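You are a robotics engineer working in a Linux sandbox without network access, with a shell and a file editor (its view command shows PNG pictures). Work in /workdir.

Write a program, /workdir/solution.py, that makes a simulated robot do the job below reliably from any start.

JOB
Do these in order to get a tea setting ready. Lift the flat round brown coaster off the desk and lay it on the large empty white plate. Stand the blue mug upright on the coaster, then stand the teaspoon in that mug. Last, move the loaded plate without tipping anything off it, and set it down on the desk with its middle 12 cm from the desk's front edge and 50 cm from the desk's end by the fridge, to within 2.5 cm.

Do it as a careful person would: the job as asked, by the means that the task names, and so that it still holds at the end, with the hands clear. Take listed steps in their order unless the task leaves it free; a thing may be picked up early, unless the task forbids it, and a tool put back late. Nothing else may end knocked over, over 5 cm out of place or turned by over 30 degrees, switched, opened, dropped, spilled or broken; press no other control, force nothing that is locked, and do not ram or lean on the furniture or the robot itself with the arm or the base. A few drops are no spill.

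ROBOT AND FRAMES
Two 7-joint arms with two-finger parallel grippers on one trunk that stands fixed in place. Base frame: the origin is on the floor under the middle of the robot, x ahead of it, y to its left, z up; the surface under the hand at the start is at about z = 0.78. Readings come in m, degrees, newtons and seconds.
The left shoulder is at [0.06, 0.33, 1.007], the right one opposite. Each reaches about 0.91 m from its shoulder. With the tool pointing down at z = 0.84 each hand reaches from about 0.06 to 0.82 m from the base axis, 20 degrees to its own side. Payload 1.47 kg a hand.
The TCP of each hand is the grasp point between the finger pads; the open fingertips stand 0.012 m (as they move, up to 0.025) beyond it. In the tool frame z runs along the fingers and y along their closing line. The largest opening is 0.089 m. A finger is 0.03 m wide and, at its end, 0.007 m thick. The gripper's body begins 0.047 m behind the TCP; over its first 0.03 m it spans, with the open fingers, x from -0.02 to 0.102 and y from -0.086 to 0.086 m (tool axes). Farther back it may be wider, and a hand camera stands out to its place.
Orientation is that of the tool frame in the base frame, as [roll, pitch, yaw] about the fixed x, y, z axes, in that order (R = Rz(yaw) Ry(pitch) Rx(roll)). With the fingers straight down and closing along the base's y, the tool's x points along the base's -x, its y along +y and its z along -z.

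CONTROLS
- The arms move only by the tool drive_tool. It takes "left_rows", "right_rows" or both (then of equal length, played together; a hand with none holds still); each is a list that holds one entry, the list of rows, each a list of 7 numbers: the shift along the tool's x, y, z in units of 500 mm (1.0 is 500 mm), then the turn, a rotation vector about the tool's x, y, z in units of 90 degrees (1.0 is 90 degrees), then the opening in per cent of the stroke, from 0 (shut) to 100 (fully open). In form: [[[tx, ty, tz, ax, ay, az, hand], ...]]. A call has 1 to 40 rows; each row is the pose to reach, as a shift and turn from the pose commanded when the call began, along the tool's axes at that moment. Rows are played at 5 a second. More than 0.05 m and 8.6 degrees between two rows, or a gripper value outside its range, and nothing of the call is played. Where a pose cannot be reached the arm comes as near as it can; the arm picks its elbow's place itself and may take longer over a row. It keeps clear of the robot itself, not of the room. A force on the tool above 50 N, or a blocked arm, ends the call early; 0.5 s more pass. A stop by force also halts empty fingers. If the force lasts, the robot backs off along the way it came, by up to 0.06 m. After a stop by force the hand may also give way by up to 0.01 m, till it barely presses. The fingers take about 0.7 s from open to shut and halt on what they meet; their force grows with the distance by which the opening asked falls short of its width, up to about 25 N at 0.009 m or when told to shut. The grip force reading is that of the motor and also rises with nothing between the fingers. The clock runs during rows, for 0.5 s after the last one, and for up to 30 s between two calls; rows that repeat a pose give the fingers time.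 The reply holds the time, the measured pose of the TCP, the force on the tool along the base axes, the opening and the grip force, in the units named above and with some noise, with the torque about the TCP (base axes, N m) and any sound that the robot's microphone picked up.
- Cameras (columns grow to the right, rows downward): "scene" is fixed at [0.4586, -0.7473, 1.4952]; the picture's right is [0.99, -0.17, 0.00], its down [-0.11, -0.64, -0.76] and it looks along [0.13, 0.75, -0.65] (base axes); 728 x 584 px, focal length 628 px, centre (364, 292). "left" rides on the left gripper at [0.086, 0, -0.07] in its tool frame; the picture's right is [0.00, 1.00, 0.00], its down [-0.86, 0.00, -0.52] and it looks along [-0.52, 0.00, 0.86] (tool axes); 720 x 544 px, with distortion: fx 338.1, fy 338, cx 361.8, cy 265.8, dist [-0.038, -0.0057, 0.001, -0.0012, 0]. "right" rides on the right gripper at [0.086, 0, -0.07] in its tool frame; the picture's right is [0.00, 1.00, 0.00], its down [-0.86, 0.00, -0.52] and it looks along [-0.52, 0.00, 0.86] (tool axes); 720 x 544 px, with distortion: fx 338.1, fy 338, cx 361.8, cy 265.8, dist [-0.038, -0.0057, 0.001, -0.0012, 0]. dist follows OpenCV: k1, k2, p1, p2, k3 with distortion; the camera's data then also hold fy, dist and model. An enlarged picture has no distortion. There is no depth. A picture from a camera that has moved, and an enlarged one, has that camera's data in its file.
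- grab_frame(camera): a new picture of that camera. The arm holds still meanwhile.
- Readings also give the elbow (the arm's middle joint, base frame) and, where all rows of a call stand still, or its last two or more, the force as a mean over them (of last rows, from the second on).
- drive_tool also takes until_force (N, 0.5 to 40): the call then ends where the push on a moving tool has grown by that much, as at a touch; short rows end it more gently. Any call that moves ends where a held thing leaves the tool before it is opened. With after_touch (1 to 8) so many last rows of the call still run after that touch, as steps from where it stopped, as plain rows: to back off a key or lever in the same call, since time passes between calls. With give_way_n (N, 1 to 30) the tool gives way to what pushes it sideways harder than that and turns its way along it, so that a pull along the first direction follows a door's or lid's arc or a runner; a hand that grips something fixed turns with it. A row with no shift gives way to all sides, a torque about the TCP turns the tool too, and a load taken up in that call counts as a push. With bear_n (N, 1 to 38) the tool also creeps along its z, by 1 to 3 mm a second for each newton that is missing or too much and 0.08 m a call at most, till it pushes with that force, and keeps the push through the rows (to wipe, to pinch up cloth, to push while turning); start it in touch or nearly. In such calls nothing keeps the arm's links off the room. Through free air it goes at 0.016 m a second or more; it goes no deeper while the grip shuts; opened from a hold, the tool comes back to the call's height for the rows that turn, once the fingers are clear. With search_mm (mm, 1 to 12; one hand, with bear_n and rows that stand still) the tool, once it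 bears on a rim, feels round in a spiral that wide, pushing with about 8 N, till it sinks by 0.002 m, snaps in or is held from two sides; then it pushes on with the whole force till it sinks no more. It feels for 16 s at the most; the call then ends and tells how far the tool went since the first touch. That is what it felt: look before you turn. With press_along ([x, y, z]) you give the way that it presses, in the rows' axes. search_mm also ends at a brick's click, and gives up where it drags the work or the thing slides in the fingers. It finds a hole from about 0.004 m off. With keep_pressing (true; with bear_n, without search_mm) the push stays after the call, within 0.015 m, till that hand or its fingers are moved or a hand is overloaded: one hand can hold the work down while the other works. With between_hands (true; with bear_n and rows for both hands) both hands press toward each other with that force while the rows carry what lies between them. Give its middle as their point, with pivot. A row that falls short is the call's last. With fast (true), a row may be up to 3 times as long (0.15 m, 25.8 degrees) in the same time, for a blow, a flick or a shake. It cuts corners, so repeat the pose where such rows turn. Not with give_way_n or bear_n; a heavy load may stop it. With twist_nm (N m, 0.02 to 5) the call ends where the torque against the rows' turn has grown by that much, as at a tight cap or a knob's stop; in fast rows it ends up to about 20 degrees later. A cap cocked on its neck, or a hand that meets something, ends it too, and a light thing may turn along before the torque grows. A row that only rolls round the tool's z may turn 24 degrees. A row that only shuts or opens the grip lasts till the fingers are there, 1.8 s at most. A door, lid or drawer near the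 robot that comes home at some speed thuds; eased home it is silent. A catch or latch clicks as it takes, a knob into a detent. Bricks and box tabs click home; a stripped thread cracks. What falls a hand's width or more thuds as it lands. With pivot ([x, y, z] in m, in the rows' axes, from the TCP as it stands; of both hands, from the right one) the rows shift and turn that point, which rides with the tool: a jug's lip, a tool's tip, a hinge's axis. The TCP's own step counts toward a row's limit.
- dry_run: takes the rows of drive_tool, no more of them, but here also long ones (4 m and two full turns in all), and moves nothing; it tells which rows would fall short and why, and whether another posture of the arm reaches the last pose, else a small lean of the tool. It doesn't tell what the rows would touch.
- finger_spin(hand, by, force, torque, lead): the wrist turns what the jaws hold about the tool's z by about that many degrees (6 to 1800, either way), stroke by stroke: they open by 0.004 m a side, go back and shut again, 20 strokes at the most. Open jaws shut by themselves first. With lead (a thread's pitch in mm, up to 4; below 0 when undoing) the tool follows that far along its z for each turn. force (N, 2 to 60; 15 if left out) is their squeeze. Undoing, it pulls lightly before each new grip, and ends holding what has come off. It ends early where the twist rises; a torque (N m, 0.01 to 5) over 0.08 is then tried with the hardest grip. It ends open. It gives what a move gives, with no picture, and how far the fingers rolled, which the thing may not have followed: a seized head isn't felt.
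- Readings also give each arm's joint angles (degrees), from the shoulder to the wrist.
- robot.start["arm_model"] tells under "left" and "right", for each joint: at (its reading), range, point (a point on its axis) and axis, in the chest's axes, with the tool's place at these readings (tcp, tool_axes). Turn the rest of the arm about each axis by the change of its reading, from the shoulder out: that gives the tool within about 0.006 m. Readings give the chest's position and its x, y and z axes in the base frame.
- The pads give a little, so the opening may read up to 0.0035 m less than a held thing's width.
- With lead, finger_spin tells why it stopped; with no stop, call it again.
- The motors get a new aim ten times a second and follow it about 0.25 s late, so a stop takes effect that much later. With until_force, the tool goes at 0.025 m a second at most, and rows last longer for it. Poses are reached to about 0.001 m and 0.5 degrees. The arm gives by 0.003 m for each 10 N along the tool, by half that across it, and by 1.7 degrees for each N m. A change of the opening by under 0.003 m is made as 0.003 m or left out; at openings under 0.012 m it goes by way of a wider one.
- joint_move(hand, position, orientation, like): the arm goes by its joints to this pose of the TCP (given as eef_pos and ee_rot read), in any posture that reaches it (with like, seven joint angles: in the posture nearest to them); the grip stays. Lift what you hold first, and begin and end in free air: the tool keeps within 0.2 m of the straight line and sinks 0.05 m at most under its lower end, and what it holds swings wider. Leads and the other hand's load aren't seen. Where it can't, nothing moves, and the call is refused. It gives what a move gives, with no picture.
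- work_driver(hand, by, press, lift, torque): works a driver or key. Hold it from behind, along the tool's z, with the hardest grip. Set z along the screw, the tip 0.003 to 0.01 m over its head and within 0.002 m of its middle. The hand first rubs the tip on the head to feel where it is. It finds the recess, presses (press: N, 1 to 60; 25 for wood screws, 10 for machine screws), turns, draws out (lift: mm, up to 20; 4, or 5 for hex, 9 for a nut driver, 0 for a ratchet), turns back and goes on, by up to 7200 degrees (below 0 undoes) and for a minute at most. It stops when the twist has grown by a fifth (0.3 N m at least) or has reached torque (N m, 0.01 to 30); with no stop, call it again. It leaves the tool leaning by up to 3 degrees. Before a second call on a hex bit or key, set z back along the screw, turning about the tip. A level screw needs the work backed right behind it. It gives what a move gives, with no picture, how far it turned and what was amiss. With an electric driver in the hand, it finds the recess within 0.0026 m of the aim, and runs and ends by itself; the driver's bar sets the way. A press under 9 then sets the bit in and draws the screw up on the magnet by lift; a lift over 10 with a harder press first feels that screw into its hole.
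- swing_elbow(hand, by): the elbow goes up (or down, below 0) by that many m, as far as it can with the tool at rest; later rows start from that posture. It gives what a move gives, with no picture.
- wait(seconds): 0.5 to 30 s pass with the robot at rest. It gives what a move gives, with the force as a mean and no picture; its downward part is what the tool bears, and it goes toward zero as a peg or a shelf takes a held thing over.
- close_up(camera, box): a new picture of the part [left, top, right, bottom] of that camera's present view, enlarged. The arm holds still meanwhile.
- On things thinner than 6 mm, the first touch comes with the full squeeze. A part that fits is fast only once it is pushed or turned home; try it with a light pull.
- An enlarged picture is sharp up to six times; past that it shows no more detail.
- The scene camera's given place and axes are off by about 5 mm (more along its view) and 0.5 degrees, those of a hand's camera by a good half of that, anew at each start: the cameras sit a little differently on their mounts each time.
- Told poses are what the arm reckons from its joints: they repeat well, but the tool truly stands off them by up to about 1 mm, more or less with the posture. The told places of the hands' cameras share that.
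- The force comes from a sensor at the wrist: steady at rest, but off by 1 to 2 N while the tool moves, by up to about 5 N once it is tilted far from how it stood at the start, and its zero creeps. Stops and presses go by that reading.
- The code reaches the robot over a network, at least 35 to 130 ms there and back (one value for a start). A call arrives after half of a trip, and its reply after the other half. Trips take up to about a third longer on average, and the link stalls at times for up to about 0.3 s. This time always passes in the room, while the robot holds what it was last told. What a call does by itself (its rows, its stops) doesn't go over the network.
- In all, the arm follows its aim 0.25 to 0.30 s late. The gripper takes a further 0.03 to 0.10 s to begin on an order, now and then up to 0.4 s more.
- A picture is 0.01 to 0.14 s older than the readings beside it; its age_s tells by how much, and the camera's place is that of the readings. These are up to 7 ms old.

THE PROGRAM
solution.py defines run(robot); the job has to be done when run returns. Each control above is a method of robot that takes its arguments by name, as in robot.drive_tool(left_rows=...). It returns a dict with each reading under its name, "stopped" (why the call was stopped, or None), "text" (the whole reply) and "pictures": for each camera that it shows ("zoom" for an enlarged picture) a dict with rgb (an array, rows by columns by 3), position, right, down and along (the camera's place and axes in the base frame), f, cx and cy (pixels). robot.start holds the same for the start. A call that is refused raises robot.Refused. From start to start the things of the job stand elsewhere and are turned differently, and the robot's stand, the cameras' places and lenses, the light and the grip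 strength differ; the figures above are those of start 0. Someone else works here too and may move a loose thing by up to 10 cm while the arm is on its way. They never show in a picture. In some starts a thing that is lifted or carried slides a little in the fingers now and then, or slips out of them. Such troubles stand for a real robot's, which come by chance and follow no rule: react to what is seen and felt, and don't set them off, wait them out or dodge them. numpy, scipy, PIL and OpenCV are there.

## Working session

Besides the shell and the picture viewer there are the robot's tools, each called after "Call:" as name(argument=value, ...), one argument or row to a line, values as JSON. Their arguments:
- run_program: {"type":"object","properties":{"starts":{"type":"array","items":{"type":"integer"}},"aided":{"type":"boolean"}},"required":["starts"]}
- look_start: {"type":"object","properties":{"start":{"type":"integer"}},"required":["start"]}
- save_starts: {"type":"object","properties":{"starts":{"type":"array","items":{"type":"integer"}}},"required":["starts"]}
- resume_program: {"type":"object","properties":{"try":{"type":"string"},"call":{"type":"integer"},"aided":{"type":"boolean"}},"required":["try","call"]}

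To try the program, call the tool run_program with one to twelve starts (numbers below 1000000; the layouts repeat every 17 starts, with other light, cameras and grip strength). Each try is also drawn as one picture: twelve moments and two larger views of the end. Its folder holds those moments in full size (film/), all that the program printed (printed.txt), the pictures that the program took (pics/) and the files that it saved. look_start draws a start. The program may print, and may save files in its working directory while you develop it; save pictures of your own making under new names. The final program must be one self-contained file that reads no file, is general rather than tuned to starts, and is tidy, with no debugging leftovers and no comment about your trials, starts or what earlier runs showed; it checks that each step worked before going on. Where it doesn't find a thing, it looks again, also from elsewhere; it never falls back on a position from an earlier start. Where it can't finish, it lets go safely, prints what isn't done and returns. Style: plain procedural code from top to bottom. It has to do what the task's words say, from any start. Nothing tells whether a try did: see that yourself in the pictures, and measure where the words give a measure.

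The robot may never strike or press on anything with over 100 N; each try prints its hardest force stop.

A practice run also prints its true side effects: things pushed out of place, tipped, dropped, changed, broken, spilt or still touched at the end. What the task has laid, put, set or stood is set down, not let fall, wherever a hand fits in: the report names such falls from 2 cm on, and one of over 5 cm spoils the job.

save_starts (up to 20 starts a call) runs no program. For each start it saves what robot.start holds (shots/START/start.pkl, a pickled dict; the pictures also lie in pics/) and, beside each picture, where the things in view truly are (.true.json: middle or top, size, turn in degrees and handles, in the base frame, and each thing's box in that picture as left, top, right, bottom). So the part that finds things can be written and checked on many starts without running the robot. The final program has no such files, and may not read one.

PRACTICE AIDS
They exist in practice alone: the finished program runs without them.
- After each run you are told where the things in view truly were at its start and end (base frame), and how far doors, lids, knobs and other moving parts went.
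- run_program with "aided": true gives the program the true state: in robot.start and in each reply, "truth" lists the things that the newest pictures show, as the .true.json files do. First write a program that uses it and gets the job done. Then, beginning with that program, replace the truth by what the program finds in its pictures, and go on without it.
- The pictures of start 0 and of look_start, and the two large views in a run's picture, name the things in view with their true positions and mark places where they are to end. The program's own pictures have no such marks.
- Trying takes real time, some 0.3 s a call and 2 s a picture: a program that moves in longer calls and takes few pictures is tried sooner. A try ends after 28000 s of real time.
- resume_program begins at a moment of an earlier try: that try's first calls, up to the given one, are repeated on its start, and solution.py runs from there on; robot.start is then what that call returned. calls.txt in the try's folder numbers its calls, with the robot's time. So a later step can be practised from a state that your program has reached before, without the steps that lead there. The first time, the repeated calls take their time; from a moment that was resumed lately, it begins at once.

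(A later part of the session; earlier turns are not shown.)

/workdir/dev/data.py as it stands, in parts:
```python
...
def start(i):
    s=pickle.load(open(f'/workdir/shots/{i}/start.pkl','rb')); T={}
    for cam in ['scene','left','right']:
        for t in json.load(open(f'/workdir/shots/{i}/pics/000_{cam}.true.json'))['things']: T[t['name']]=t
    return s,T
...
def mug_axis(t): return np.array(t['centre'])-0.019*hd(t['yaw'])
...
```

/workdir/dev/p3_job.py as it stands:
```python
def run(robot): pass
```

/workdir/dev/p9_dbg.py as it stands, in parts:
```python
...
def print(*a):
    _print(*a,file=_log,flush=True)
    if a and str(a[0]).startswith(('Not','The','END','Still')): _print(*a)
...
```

```bash
cd /workdir; cat dev/old/p3_job.py; grep -n "def strain" -A32 dev/old/p2_move.py; grep -n "def crowding" -A40 dev/old/p2_move.py;  grep -n "def pair" -A30 dev/old/p2_move.py
```

```text
# ---------------------------------------------------------------- the coaster

COASTER_LEAN, COASTER_OPENING, COASTER_SQUEEZE = 28.0, 0.025, 6.0


def coaster_hands(centre, yaw, radius, pitch=0.0):
    return pair(centre, yaw, radius, COASTER_LEAN, COASTER_OPENING, pitch=pitch)


def choose_coaster_hold(place, pitches, wish):
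    """The bearing and pitch at which both hands best reach round a coaster at that place."""
    def cost(choice):
        yaw, pitch = choice
        poses = coaster_hands(at(place, 0.01), yaw, COASTER_R + 0.012, pitch)
        return strain(poses) + crowding(poses, COASTER_OPENING, S["views"]) + pitch / 12 + abs(yaw - wish) / 100

    return min(((yaw, pitch) for yaw in range(-60, 61, 5) for pitch in pitches), key=cost)


def take_coaster(coaster):
    """Squeeze the coaster between both hands and lift it. Gives the hold, or None where it was not lifted."""
    yaw, _ = choose_coaster_hold(coaster, [0], 0)
    travel(coaster_hands(at(coaster, 0.09), yaw, COASTER_R + 0.03), COASTER_OPENING)
    for height in (0.025, 0.022, 0.022, 0.022):
        seen = spot("coaster", look(*HANDS), coaster)
        if seen is None or apart(seen["at"], coaster) > 0.03:
            return None
        settled = height < 0.025 and apart(seen["at"], coaster) < 0.005
        coaster = seen["at"]
        if move(coaster_hands(at(coaster, 0.012 if settled else height), yaw, COASTER_R + 0.012), speed=0.1):
            return None
        if settled:
            break
    floor = {}
    for hand in HANDS:
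        if not feel_down([hand], 0.025):
            return None
        floor[hand] = S["aim"][hand][0][2] - coaster_hands(at(coaster, 0), yaw, COASTER_R)[hand][0][2]
    level = float(np.mean(list(floor.values())))

    def hands(centre, bearing_, radius, pitch=0.0):
        return {hand: (p + UP * (floor[hand] - level), R)
                for hand, (p, R) in coaster_hands(centre, bearing_, radius, pitch).items()}

    slack, radius = squeeze_force(yaw), COASTER_R - 0.004
    for _ in range(3):
        move(hands(at(coaster, level), yaw, radius), speed=0.02, rest=2)
        missing = COASTER_SQUEEZE - (squeeze_force(yaw) - slack)
        if missing < 1.5:
            break
        radius -= min(0.003, missing / 1300)
    else:
        return None
    move(hands(at(coaster, 0.04), yaw, radius), speed=0.04, rest=2)
    if squeeze_force(yaw) - slack < 2:
        return None
    return {"hands": hands, "centre": at(coaster, 0.04), "yaw": yaw, "pitch": 0.0, "radius": radius, "slack": slack}


def carry_coaster(hold, place):
    """Carry the held coaster level with the desk to over that place, and tell whether it is still held."""
    yaw, pitch = choose_coaster_hold(place, [0, 6, 12, 18, 24], hold["yaw"])
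    start = np.array([*hold["centre"], hold["yaw"], hold["pitch"]])
    end = np.array([*at(place, 0.04), yaw, pitch])

    def path(s):
        x, y, z, bearing_, tip = start + s * (end - start)
        return hold["hands"](np.array([x, y, z]), bearing_, hold["radius"], tip)

    trouble = glide(path, speed=0.1, spin=20, rest=2)
    hold.update(centre=end[:3], yaw=yaw, pitch=pitch)
    return not trouble and squeeze_force(yaw) - hold["slack"] > 1.5


def part_hands():
    """Draw both hands apart and up."""
    out = unit(at(S["aim"]["left"][0], 0) - at(S["aim"]["right"][0], 0))
    for away, up in ((0.009, 0.003), (0.02, 0.07)):
        move({hand: (S["aim"][hand][0] + side_of(hand) * away * out + UP * up, S["aim"][hand][1]) for hand in HANDS},
             speed=0.02 + up)


def lay_coaster():
    for _ in range(6):
        coaster = search("coaster")["at"]
        plate = (spot("plate", S["views"]) or search("plate"))["at"]
        if apart(coaster, plate) < 0.015:
            return
        hold = take_coaster(coaster)
        if hold:
            for _ in range(4):
                if not carry_coaster(hold, plate):
                    break
                seen = spot("plate", look(*HANDS), plate)
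                if seen is None:
                    break
                if apart(seen["at"], plate) < 0.004:
                    feel_down(HANDS, 0.045)
                    break
                plate = seen["at"]
        part_hands()
    raise GiveUp("the coaster would not go onto the plate")


# ---------------------------------------------------------------- the mug

MUG_OPENING = 0.036


def mug_hand(top, yaw, tilt, side, short=0.0):
    """Tool pose that pinches the mug's wall at its left (side 1) or right, as deep as its round mouth allows."""
    sin, cos = np.sin(np.radians(tilt)), np.cos(np.radians(tilt))
    chord = 0.041
    sunk = min(0.032, (chord - FINGER_W * cos) / sin if chord * cos > FINGER_W else chord * sin)
    corner = top + side * 0.033 * heading(yaw + 90) + (sunk * sin - chord / 2 - short) * heading(yaw) - UP * sunk * cos
    R = tilted(yaw, tilt)
    return corner - R @ (-FINGER_W / 2, 0, tip_length(0.01)), R


def choose_mug_hold(top, handle, target):
    """The hand, bearing, tilt and side that reach both the mug and the target and keep off the handle."""
    def cost(choice):
        hand, yaw, tilt, side, short = choice
        there = bearing(target - shoulder(hand))
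        return (strain({hand: mug_hand(top + UP * 0.02, yaw, tilt, side, short)})
                + strain({hand: mug_hand(at(target, MUG_H + 0.04), there, tilt, side)})
                + max(0, 75 - abs(wrap(yaw + side * 90 - handle))) / 8 + tilt / 80 + short * 40
                + abs(wrap(yaw - bearing(top - shoulder(hand)))) / 100 + apart(top, shoulder(hand)))

    return min(((hand, bearing(top - shoulder(hand)) + off, tilt, side, short) for hand in HANDS
                for off in (-30, -15, 0, 15, 30) for tilt in (20, 35, 50, 60) for side in (1, -1)
                for short in (0.0, 0.009)), key=cost)


def holds(hand):
    """Whether the shut fingers have something between them."""
    return reading(hand, "opening") > 0.002


def take_mug(top, target):
    """Pinch the mug's wall and lift it. Gives the hand and the mug's foot in the tool frame, or None."""
    base = top[2] - S["desk"] - MUG_H
    votes = sum(handle_votes(pic, spot("mug", [pic], top, 0.03, base=base)["at"])
                for pic in S["views"] if spot("mug", [pic], top, 0.03, base=base))
    hand, yaw, tilt, side, short = choose_mug_hold(top, 5 * np.argmax(votes), target)
    park([other(hand)])
    p, R = mug_hand(top, yaw, max(tilt, 45), 0)
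    travel({hand: (p - 0.11 * heading(yaw) + UP * 0.1, R)}, MUG_OPENING)
    pics = look(hand)
    seen = spot("mug", pics, top, base=base)
    if seen is None or apart(seen["at"], top) > 0.04:
        return None
    top = at(seen["at"], base + MUG_H)
    votes = votes + handle_votes(pics[0], top)
    choice = choose_mug_hold(top, 5 * np.argmax(votes), target)
    if choice[0] == hand:
        _, yaw, tilt, side, short = choice
    for _ in range(3):
        move(shifted({hand: mug_hand(top, yaw, tilt, side, short)}, UP * 0.04), speed=0.12, rest=1)
        seen = spot("mug", look(hand), top, base=base)
        if seen is None or apart(seen["at"], top) > 0.03:
            return None
        moved, top = apart(seen["at"], top), at(seen["at"], base + MUG_H)
        if moved < 0.008:
            break
    p, R = mug_hand(top, yaw, tilt, side, short)
    move({hand: (p + UP * 0.033, R)}, speed=0.05)
    empty = reading(hand, "ft_force")[2]
    if move({hand: (p, R)}, speed=0.025, until_force=3) and gap(pose(hand), (p, R))[0] > 0.006:
        return None
    grip([hand], 0)
    shift([hand], UP * (0.04 - base) - 0.008 * heading(yaw), speed=0.04, rest=3)
    if not holds(hand) or empty - reading(hand, "ft_force")[2] < 1.2:
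        return None
    return hand, R.T @ (top - UP * MUG_H - short * heading(yaw) - p), yaw


def stand_mug():
    base = PLATE_FLOOR + COASTER_H
    for _ in range(6):
        top = search("mug")["at"] + UP * 0.001
        plate = (spot("plate", S["views"]) or search("plate"))["at"]
        if apart(top, plate) < PLATE_R:
            top = at((spot("mug", S["views"], top, 0.04, base=base) or {"at": top})["at"], base + MUG_H)
        coaster = spot("coaster", S["views"], plate, 0.03, base=PLATE_FLOOR)
        target = coaster["at"] if coaster else plate
        if apart(top, target) < 0.013:
            return
        taken = take_mug(top, target)
        if taken:
            hand, foot, yaw = taken
            R = turn(UP, wrap(bearing(target - shoulder(hand)) - yaw)) @ S["aim"][hand][1]
            back = heading(bearing(shoulder(hand) - target))
            if not move({hand: (at(target + 0.1 * back, 0.04) - R @ foot, R)}, speed=0.12, spin=25):
                seen = spot("coaster", look(hand), target, base=PLATE_FLOOR)
                target = seen["at"] if seen else target
                if not move({hand: (at(target, 0.04) - R @ foot, R)}, speed=0.08):
                    feel_down([hand], 0.045, 3.5)
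        for hand in HANDS:
            if S["opening"][hand] < STROKE:
                grip([hand], MUG_OPENING)
                rise([hand], 0.17)
    raise GiveUp("the mug would not go onto the coaster")


# ---------------------------------------------------------------- the teaspoon

SPOON_OPENING, SPOON_GRIP = 0.03, 0.018


def spoon_hand(spoon, height):
    """Tool pose with the fingertips that high over the desk on both sides of the handle's end."""
    place = spoon["at"] - (SPOON_L / 2 - SPOON_GRIP) * heading(spoon["yaw"])
    return at(place, height + tip_length(SPOON_OPENING)), tilted(spoon["yaw"] + 180, 0)


def take_spoon(spoon):
    """Pinch the teaspoon by the end of its handle and lift it. Gives the hand, or None."""
    hand = min(HANDS, key=lambda h: apart(spoon["at"], shoulder(h)))
    park([other(hand)])
    travel({hand: spoon_hand(spoon, 0.13)}, STROKE)
    for height in (0.06, 0.02, 0.02, 0.02, 0.02):
        yaws = spoon["yaw"] + np.r_[-12:12.1:2, 174:187:4]
        seen = spot("teaspoon", look(hand), spoon["at"], 0.04, yaws=yaws)
        if seen is None or abs(wrap(seen["yaw"] - spoon["yaw"])) > 90:
            return None
        settled = S["aim"][hand][0][2] < S["desk"] + 0.06 and apart(seen["at"], spoon["at"]) < 0.006
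        spoon = seen
        move({hand: spoon_hand(spoon, 0.01 if settled else height)}, speed=0.1, rest=1,
             opening=SPOON_OPENING if settled else 0.06)
        if settled:
            break
    feel_down([hand], 0.02)
    shift([hand], UP * 0.001)
    grip([hand], 0)
    shift([hand], UP * 0.04, speed=0.05)
    return hand if holds(hand) else None


def stand_spoon():
    base = PLATE_FLOOR + COASTER_H
    tip = np.array([SPOON_GRIP - SPOON_L, 0, tip_length(0.01) - 0.012])
    for _ in range(5):
        spoon = search("teaspoon")
        top = (spot("mug", S["views"], base=base) or search("mug", base=base))["at"]
        hand = take_spoon(spoon)
        if hand:
            def over(place, yaw, height):
                R = tilted(yaw, 75)
                return {hand: (at(place - 0.008 * heading(yaw), height) - R @ tip, R)}

            straight = bearing(top - shoulder(hand))
            yaw = min(straight + np.arange(-60, 61, 10),
                      key=lambda a: strain(over(top, a, 0.06)) + abs(a - straight) / 100)
            rise([hand])
            swing(hand, *over(top - 0.09 * heading(yaw), yaw, base + MUG_H + 0.05)[hand])
            seen = spot("mug", look(hand), top, base=base)
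            top = seen["at"] if seen else top
            move(over(top, yaw, base + MUG_H + 0.03), speed=0.1)
            move(over(top, yaw, base + MUG_H + 0.008), speed=0.06)
            if holds(hand):
                touched = feel_down([hand], MUG_H + 0.02, 2.5)
                depth = S["desk"] + base + MUG_H - (pose(hand)[0] + pose(hand)[1] @ tip)[2]
                if touched and holds(hand) and depth > MUG_H - 0.03:
                    grip([hand], 0.04)
                    shift([hand], UP * 0.03 - 0.08 * heading(yaw), speed=0.06)
                    look(hand)
                    return
        for hand in HANDS:
            if S["opening"][hand] < STROKE:
                grip([hand], SPOON_OPENING)
    raise GiveUp("the teaspoon would not go into the mug")


# ---------------------------------------------------------------- the loaded plate

PLATE_LEAN, PLATE_OPENING, PLATE_GRIP_R = 55.0, 0.027, 0.085


def choose_plate_hold(plate):
    def cost(choice):
        yaw, splay = choice
        poses = pair(at(plate, 0.006), yaw, PLATE_R + 0.01, PLATE_LEAN, PLATE_OPENING, splay)
        inner = pair(at(plate, 0.006), yaw, PLATE_GRIP_R, PLATE_LEAN, PLATE_OPENING, splay)
        return (strain(poses) + (crowding(poses, PLATE_OPENING, S["views"])
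                                 + crowding(inner, PLATE_OPENING, S["views"])) / 3 + splay / 20 + abs(yaw) / 80)

    return min(((yaw, splay) for yaw in range(-40, 41, 5) for splay in range(0, 31, 5)), key=cost)


def move_plate():
    for _ in range(5):
        plate = search("plate")["at"]
        if apart(plate, S["goal"]) < 0.012:
            return
        yaw, splay = choose_plate_hold(plate)

        def hands(height, radius, opening=PLATE_OPENING, place=None, facing=yaw):
            return pair(at(plate if place is None else place, height), facing, radius, PLATE_LEAN, opening, splay)

        travel(hands(0.11, PLATE_R + 0.035), PLATE_OPENING)
        seen = spot("plate", look(*HANDS), plate)
        if seen is None or apart(seen["at"], plate) > 0.03:
            continue
        plate = seen["at"]
        move(hands(0.018, PLATE_R + 0.014), speed=0.1)
        look(*HANDS)
        floor = []
        for hand in HANDS:
            feel_down([hand], 0.025)
            floor.append(S["aim"][hand][0][2] - hands(0, PLATE_R)[hand][0][2])
        level = max(floor) + 0.001
        move(hands(level, PLATE_R + 0.014))
        move(hands(level, PLATE_GRIP_R), speed=0.02, rest=2)
        look("left")
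        for opening in (0.018, 0.009):
            move(hands(level + 0.001, PLATE_GRIP_R, opening), opening=opening, speed=0.02)
        grip(HANDS, 0)
        look("left")
        move(hands(level + 0.025, PLATE_GRIP_R, 0.009), speed=0.025, rest=3)
        look("left", "scene")
        glide(lambda s: hands(level + 0.025, PLATE_GRIP_R, 0.009, plate + s * (S["goal"] - plate), yaw * (1 - s)),
              speed=0.08, spin=15, rest=2)
        look("left")
        plate = S["goal"]
        move(hands(level + 0.002, PLATE_GRIP_R, 0.009, facing=0), speed=0.018, until_force=8)
        for opening in (0.009, 0.018, PLATE_OPENING):
            move(hands(level, PLATE_GRIP_R, opening, facing=0), opening=opening, speed=0.02)
        move(hands(level, PLATE_R + 0.02, facing=0), speed=0.03)
        move(hands(0.08, PLATE_R + 0.045, facing=0), speed=0.1)
    raise GiveUp("the plate would not go to its place")


def run(robot):
    S.clear()
    S.update({"robot": robot, "readings": robot.start, "desk": DESK_HEIGHT, "desk colour": {}})
    S["aim"] = {hand: pose(hand) for hand in HANDS}
    S["opening"] = {hand: STROKE for hand in HANDS}
    load_arms(robot.start)
    first = [develop(pic, camera) for camera, pic in robot.start["pictures"].items()]
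    try:
        measure_desk(first)
        lay_coaster()
        stand_mug()
        stand_spoon()
        move_plate()
        print("The tea setting is ready.")
    except GiveUp as reason:
        print("Not done:", reason)
151:def strain(poses):
152-    """Cost of poses: 0 with the arms half bent, 1 at full stretch or folded up, and steeply more beyond."""
153-    cost = 0.0
154-    for hand, (p, R) in poses.items():
155-        spare = spare_reach(hand, p, R)
156-        cost += max(0, 1 - spare / 0.05) ** 2 + 400 * max(0, 0.005 - spare) + max(0, spare - 0.38) / 0.08
157-    return cost
158-
159-
160-def crowding(poses, opening, pics):
161-    """How many points of the hands lie where every picture shows something other than the bare desk."""
162-    half, tip = opening / 2, tip_length(opening)
163-    rings = [(tip, 0.015, half + 0.007), (-0.01, 0.016, half + 0.016), (-0.04, 0.016, half + 0.04),
164-             (-0.07, 0.03, 0.055), (-0.1, 0.05, 0.05), (-0.13, 0.045, 0.045), (-0.17, 0.045, 0.045),
165-             (-0.21, 0.05, 0.05), (-0.25, 0.05, 0.05)]
166-    skin = [((x + 0.01) * np.cos(a), (y + 0.01) * np.sin(a), z)
167-            for z, x, y in rings for a in np.radians(np.arange(0, 360, 30))]
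168-    skin += [(x, y, z) for x in (0.07, 0.11) for y in (-0.025, 0.025) for z in (-0.045, -0.09)]
169-    points = np.vstack([p + np.array(skin) @ R.T for p, R in poses.values()])
170-    points[:, 2] = np.maximum(points[:, 2], S["desk"] + 0.012)
171-    views, clear = 0, False
172-    for pic in pics:
173-        colour, seen = sample(pic, points[None])
174-        foreign = (blueness(colour) > 0.25) | (colour[..., 0] < -0.75) | (colour[..., 1] > 0.4)
175-        views, clear = views + seen[0], clear | (seen[0] * ~foreign[0] > 0)
176-    low = on_desk(points, 0.0) & (points[:, 2] < S["desk"] + 0.22)
177-    return int((low & (views >= 2) & ~clear).sum())
178-
179-
180-def pair(centre, yaw, radius, lean, opening, splay=0.0, pitch=0.0):
181-    """Both hands leaning away from a round thing, with the ends of their lower pads at radius from its centre.
182-
183-    Their cameras face yaw. splay moves both round toward the robot; pitch tips the far side up.
160:def crowding(poses, opening, pics):
161-    """How many points of the hands lie where every picture shows something other than the bare desk."""
162-    half, tip = opening / 2, tip_length(opening)
163-    rings = [(tip, 0.015, half + 0.007), (-0.01, 0.016, half + 0.016), (-0.04, 0.016, half + 0.04),
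164-             (-0.07, 0.03, 0.055), (-0.1, 0.05, 0.05), (-0.13, 0.045, 0.045), (-0.17, 0.045, 0.045),
165-             (-0.21, 0.05, 0.05), (-0.25, 0.05, 0.05)]
166-    skin = [((x + 0.01) * np.cos(a), (y + 0.01) * np.sin(a), z)
167-            for z, x, y in rings for a in np.radians(np.arange(0, 360, 30))]
168-    skin += [(x, y, z) for x in (0.07, 0.11) for y in (-0.025, 0.025) for z in (-0.045, -0.09)]
169-    points = np.vstack([p + np.array(skin) @ R.T for p, R in poses.values()])
170-    points[:, 2] = np.maximum(points[:, 2], S["desk"] + 0.012)
171-    views, clear = 0, False
172-    for pic in pics:
173-        colour, seen = sample(pic, points[None])
174-        foreign = (blueness(colour) > 0.25) | (colour[..., 0] < -0.75) | (colour[..., 1] > 0.4)
175-        views, clear = views + seen[0], clear | (seen[0] * ~foreign[0] > 0)
176-    low = on_desk(points, 0.0) & (points[:, 2] < S["desk"] + 0.22)
177-    return int((low & (views >= 2) & ~clear).sum())
178-
179-
180-def pair(centre, yaw, radius, lean, opening, splay=0.0, pitch=0.0):
181-    """Both hands leaning away from a round thing, with the ends of their lower pads at radius from its centre.
182-
183-    Their cameras face yaw. splay moves both round toward the robot; pitch tips the far side up.
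184-    """
185-    poses, tip = {}, turn(heading(yaw + 90), -pitch)
186-    for hand in HANDS:
187-        side = side_of(hand)
188-        facing = yaw + side * splay
189-        R = turn(heading(facing), -side * lean) @ tilted(facing, 0)
190-        p = radius * heading(facing + side * 90) - R @ (0, -side * opening / 2, tip_length(opening))
191-        poses[hand] = (centre + tip @ p, tip @ R)
192-    return poses
193-
194-
195-def squeeze_force(yaw):
196-    return float((reading("left", "ft_force") - reading("right", "ft_force")) @ heading(yaw + 90)) / 2
197-
198-
199-# ---------------------------------------------------------------- looking
200-
180:def pair(centre, yaw, radius, lean, opening, splay=0.0, pitch=0.0):
181-    """Both hands leaning away from a round thing, with the ends of their lower pads at radius from its centre.
182-
183-    Their cameras face yaw. splay moves both round toward the robot; pitch tips the far side up.
184-    """
185-    poses, tip = {}, turn(heading(yaw + 90), -pitch)
186-    for hand in HANDS:
187-        side = side_of(hand)
188-        facing = yaw + side * splay
189-        R = turn(heading(facing), -side * lean) @ tilted(facing, 0)
190-        p = radius * heading(facing + side * 90) - R @ (0, -side * opening / 2, tip_length(opening))
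191-        poses[hand] = (centre + tip @ p, tip @ R)
192-    return poses
193-
194-
195-def squeeze_force(yaw):
196-    return float((reading("left", "ft_force") - reading("right", "ft_force")) @ heading(yaw + 90)) / 2
197-
198-
199-# ---------------------------------------------------------------- looking
200-
201-def look(*cameras):
202-    return [develop(call("grab_frame", camera=camera)["pictures"][camera], camera) for camera in cameras]
203-
204-
205-def spot(name, pics, near=None, reach=0.12, **options):
206-    """Where the pictures show that thing, within reach of near or anywhere on the desk; None if nowhere."""
207-    finder, size, needed = {"coaster": (find_coaster, 0.07, 0.5), "plate": (find_plate, 0.13, 0.4),
208-                            "mug": (find_mug, 0.05, 0.2), "teaspoon": (find_spoon, 0.1, 0.4)}[name]
209-    area, step = (DESK_AREA, 0.0025) if near is None else (around(near, reach + size), 0.0012)
210-    hits = [dict(finder(pic, area, step, **options), camera=pic["position"]) for pic in pics]
```

View /workdir/start0/pics/000_scene.png

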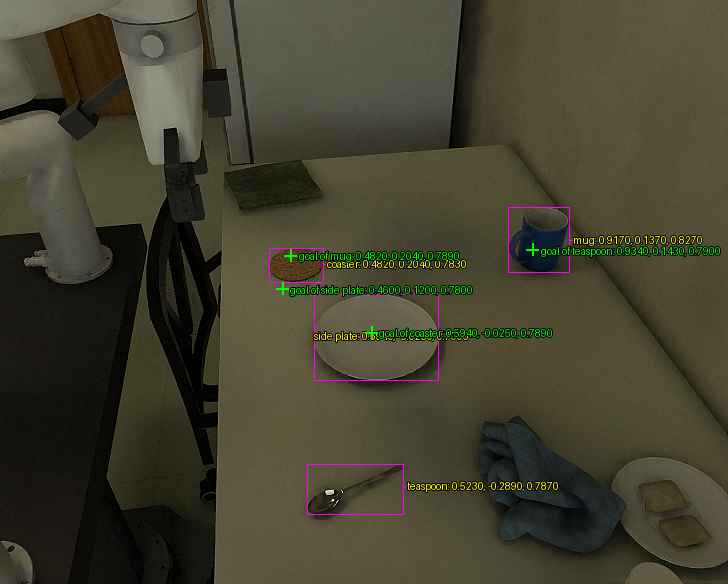

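```bash
cd /workdir; cat dev/data.py dev/mont.py dev/x3.py dev/t9.py; ls runs runs/012_start0 runs/012_start0/pics; python3 - <<'E'
import json
for i in range(17):
    d=json.load(open(f'shots/{i}/pics/000_scene.true.json')) if False else None
import glob
print(glob.glob('shots/0/*'), glob.glob('shots/0/pics/*'))
E
```

```text
import pickle,json,glob,os,numpy as np,cv2
def start(i):
    s=pickle.load(open(f'/workdir/shots/{i}/start.pkl','rb')); T={}
    for cam in ['scene','left','right']:
        for t in json.load(open(f'/workdir/shots/{i}/pics/000_{cam}.true.json'))['things']: T[t['name']]=t
    return s,T
def hd(a): return np.array([np.cos(np.radians(a)),np.sin(np.radians(a)),0.0])
def mug_axis(t): return np.array(t['centre'])-0.019*hd(t['yaw'])
def loadpic(f):
    j=json.load(open(f[:-4]+'.json')); p={k:np.array(v) if isinstance(v,list) else v for k,v in j.items()}
    p['rgb']=cv2.imread(f)[:,:,::-1].copy(); return p
def runpics(run):
    """Yield (file, developed picture, truth) for a debug run; sets S like the program had it."""
    d=pickle.load(open(f'/workdir/runs/{run}/dbg.pkl','rb'))
    S.clear(); S.update(d['S'])
    files=sorted(f for f in glob.glob(f'/workdir/runs/{run}/pics/*.png') if not os.path.basename(f).startswith('000'))
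    recs=[p for p in d['pics'] if p['n']>0]
    for f,r in zip(files,recs):
        def get(f=f,r=r):
            S['readings']=r['readings']; pic=dict(r['pic']); pic['rgb']=cv2.imread(f)[:,:,::-1].copy()
            return develop(pic,r['camera'])
        yield os.path.basename(f)[:-4],r['n'],get,r['truth']
import sys, numpy as np, cv2
out=sys.argv[1]; cols=int(sys.argv[2]); w=int(sys.argv[3]); fs=sys.argv[4:]
ims=[]
for f in fs:
    im=cv2.imread(f); s=min(w/im.shape[1],w*.8/im.shape[0]); im=cv2.resize(im,None,fx=s,fy=s,interpolation=cv2.INTER_AREA)
    im=(255*(im/255.)**0.7).astype(np.uint8)
    c=np.zeros((int(w*.8)+1,w+1,3),np.uint8); c[:im.shape[0],:im.shape[1]]=im
    cv2.putText(c,f.split('/')[-1][:-4] if len(set(x.split('/')[1] for x in fs))==1 else f.split('/')[1]+'/'+f.split('/')[-1][:-4],(4,14),0,.45,(0,255,255),1); ims.append(c)
while len(ims)%cols: ims.append(np.zeros_like(ims[0]))
cv2.imwrite(out,np.vstack([np.hstack(ims[i:i+cols]) for i in range(0,len(ims),cols)]))
def _run(robot):
    init(robot)
    for camera, pic in robot.start["pictures"].items(): develop(pic, camera)
    measure_desk(); survey()
    for n in ('coaster','plate','mug','teaspoon'):
        try: search(n)
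        except GiveUp as e: print(e)
for f in('p0_head','p1_see','data'): exec(open(f'dev/{f}.py').read())
np.set_printoptions(precision=2,suppress=True,linewidth=220)
ims=[]
for k in (1,3,6,8):
    name,n,get,T=next(runpics(f'012_start{k}')); pic=get(); c=np.array(T['desk top fridge end']['top'])
    x=c[0]-0.35+np.arange(0.016,-0.0121,-0.002); y=np.arange(0.0,0.4,0.004)
    P=np.stack(np.broadcast_arrays(x[:,None],y[None],0.78),-1); col,seen=sample(pic,P); print(k,np.median(col[...,0],1))
    y=c[1]+0.41+np.arange(-0.016,0.0121,0.002); x=c[0]+np.arange(-0.14,0.05,0.004)
    P=np.stack(np.broadcast_arrays(x[None],y[:,None],0.78),-1); col,seen=sample(pic,P); print(' e',np.median(col[...,0],1))
    name,n,get,T=list(runpics(f'012_start{k}'))[1]
runs:
002_start0
003_start0
004_start0
005_start0
008_start0
009_start0
010_start0
011_start0
011_start1
011_start2
011_start5
012_start0
012_start1
012_start2
012_start3
012_start4
012_start5
012_start6
012_start7
012_start8
013_start10
013_start11
013_start12
013_start13
013_start14
013_start15
013_start16
013_start9

runs/012_start0:
calls.txt
dbg.pkl
film
film.png
pics
printed.txt
solution.py

runs/012_start0/pics:
000_left.json
000_left.png
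000_right.json
000_right.png
000_scene.json
000_scene.png
003_left.json
003_left.png
008_left.json
008_left.png
009_right.json
009_right.png
010_scene.json
010_scene.png
['shots/0/start.pkl', 'shots/0/pics'] ['shots/0/pics/000_scene.png', 'shots/0/pics/000_left.json', 'shots/0/pics/000_left.png', 'shots/0/pics/000_scene.json', 'shots/0/pics/000_scene.true.json', 'shots/0/pics/000_right.true.json', 'shots/0/pics/000_right.png', 'shots/0/pics/000_left.true.json', 'shots/0/pics/000_right.json']
```

```bash
cd /workdir; python3 - <<'E'
exec(open('dev/data.py').read())
for i in range(17):
    s,T=start(i)
    g=np.array(T['desk top fridge end']['top'][:2])-[0.23,0.09] if 'desk top fridge end' in T else None
    f=lambda n:'(%.3f,%.3f)'%tuple(T[n]['centre'][:2]) if n in T else '-'
    m=mug_axis(T['mug']) if 'mug' in T else [0,0]
    print(i,'coaster',f('coaster'),'plate',f('side plate'),'mug (%.3f,%.3f) h%.0f'%(m[0],m[1],T['mug']['yaw'] if 'mug' in T else 0),'spoon',f('teaspoon'),T['teaspoon']['yaw'] if 'teaspoon' in T else '', 'goal',np.round(g,3))
s,T=start(0)
for k,v in T.items(): print(k,{a:b for a,b in v.items() if a not in('name','box')})
E
```

```text
0 coaster (0.482,0.204) plate (0.594,-0.025) mug (0.935,0.143) h-160 spoon (0.523,-0.289) -159.0 goal [0.46 0.12]
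1 coaster (0.547,0.369) plate (0.526,0.059) mug (0.742,0.068) h144 spoon (0.489,-0.272) -42.0 goal [0.46 0.17]
2 coaster (0.464,0.274) plate (0.486,0.008) mug (0.895,0.311) h19 spoon (0.547,-0.304) 79.0 goal [0.46 0.17]
3 coaster (0.495,0.188) plate (0.585,-0.082) mug (0.805,0.160) h-13 spoon (0.650,-0.508) -8.0 goal [0.46 0.07]
4 coaster (0.536,0.283) plate (0.428,-0.131) mug (0.735,0.214) h-134 spoon (0.485,-0.456) -88.0 goal [0.46 0.12]
5 coaster (0.575,0.210) plate (0.576,-0.081) mug (0.821,0.198) h-158 spoon (0.445,-0.272) 31.0 goal [0.46 0.12]
6 coaster (0.486,0.264) plate (0.608,-0.020) mug (0.776,0.210) h42 spoon (0.597,-0.197) 165.0 goal [0.46 0.17]
7 coaster (0.673,0.167) plate (0.795,-0.017) mug (0.934,0.156) h90 spoon (0.492,-0.273) 41.0 goal [0.51 0.17]
8 coaster (0.463,0.182) plate (0.622,-0.034) mug (0.946,0.265) h-152 spoon (0.437,-0.323) -170.0 goal [0.46 0.12]
9 coaster (0.635,0.304) plate (0.536,-0.048) mug (0.743,0.126) h88 spoon (0.398,-0.308) -127.0 goal [0.46 0.12]
10 coaster (0.448,0.234) plate (0.519,-0.070) mug (0.839,0.086) h-122 spoon (0.504,-0.436) 25.0 goal [0.46 0.12]
11 coaster (0.440,0.109) plate (0.676,0.110) mug (0.654,0.360) h-128 spoon (0.548,-0.374) -175.0 goal [0.46 0.12]
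12 coaster (0.431,0.072) plate (0.736,-0.041) mug (0.646,0.273) h-1 spoon (0.414,-0.153) -134.0 goal [0.46 0.17]
13 coaster (0.423,0.014) plate (0.706,-0.049) mug (0.575,0.196) h5 spoon (0.487,-0.458) 78.0 goal [0.46 0.12]
14 coaster (0.464,0.228) plate (0.571,-0.069) mug (0.910,0.174) h-3 spoon (0.441,-0.305) -108.0 goal [0.46 0.12]
15 coaster (0.472,0.152) plate (0.549,-0.159) mug (0.846,-0.011) h164 spoon (0.482,-0.327) 18.0 goal [0.46 0.12]
16 coaster (0.427,0.333) plate (0.544,-0.013) mug (0.740,0.019) h15 spoon (0.591,-0.285) 113.0 goal [0.46 0.12]
coaster {'centre': [0.482, 0.204, 0.783], 'size': [0.1, 0.1, 0.006], 'yaw': -38.0, 'tilt': 0, 'foot_top_z': [0.78, 0.786]}
side plate {'centre': [0.594, -0.025, 0.79], 'size': [0.2, 0.197, 0.02], 'yaw': 81.0, 'tilt': 0, 'foot_top_z': [0.78, 0.8]}
mug {'centre': [0.917, 0.137, 0.827], 'size': [0.116, 0.078, 0.095], 'yaw': -160.0, 'tilt': 0, 'foot_top_z': [0.78, 0.875], 'handles': [[0.867, 0.118, 0.835]]}
teaspoon {'centre': [0.523, -0.289, 0.787], 'size': [0.14, 0.029, 0.014], 'yaw': -159.0, 'tilt': 0, 'foot_top_z': [0.78, 0.794], 'handles': [[0.541, -0.282, 0.787]]}
desk top fridge end {'top': [0.69, 0.21, 0.78], 'size': [0.74, 0.66], 'yaw': -90.0}
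```

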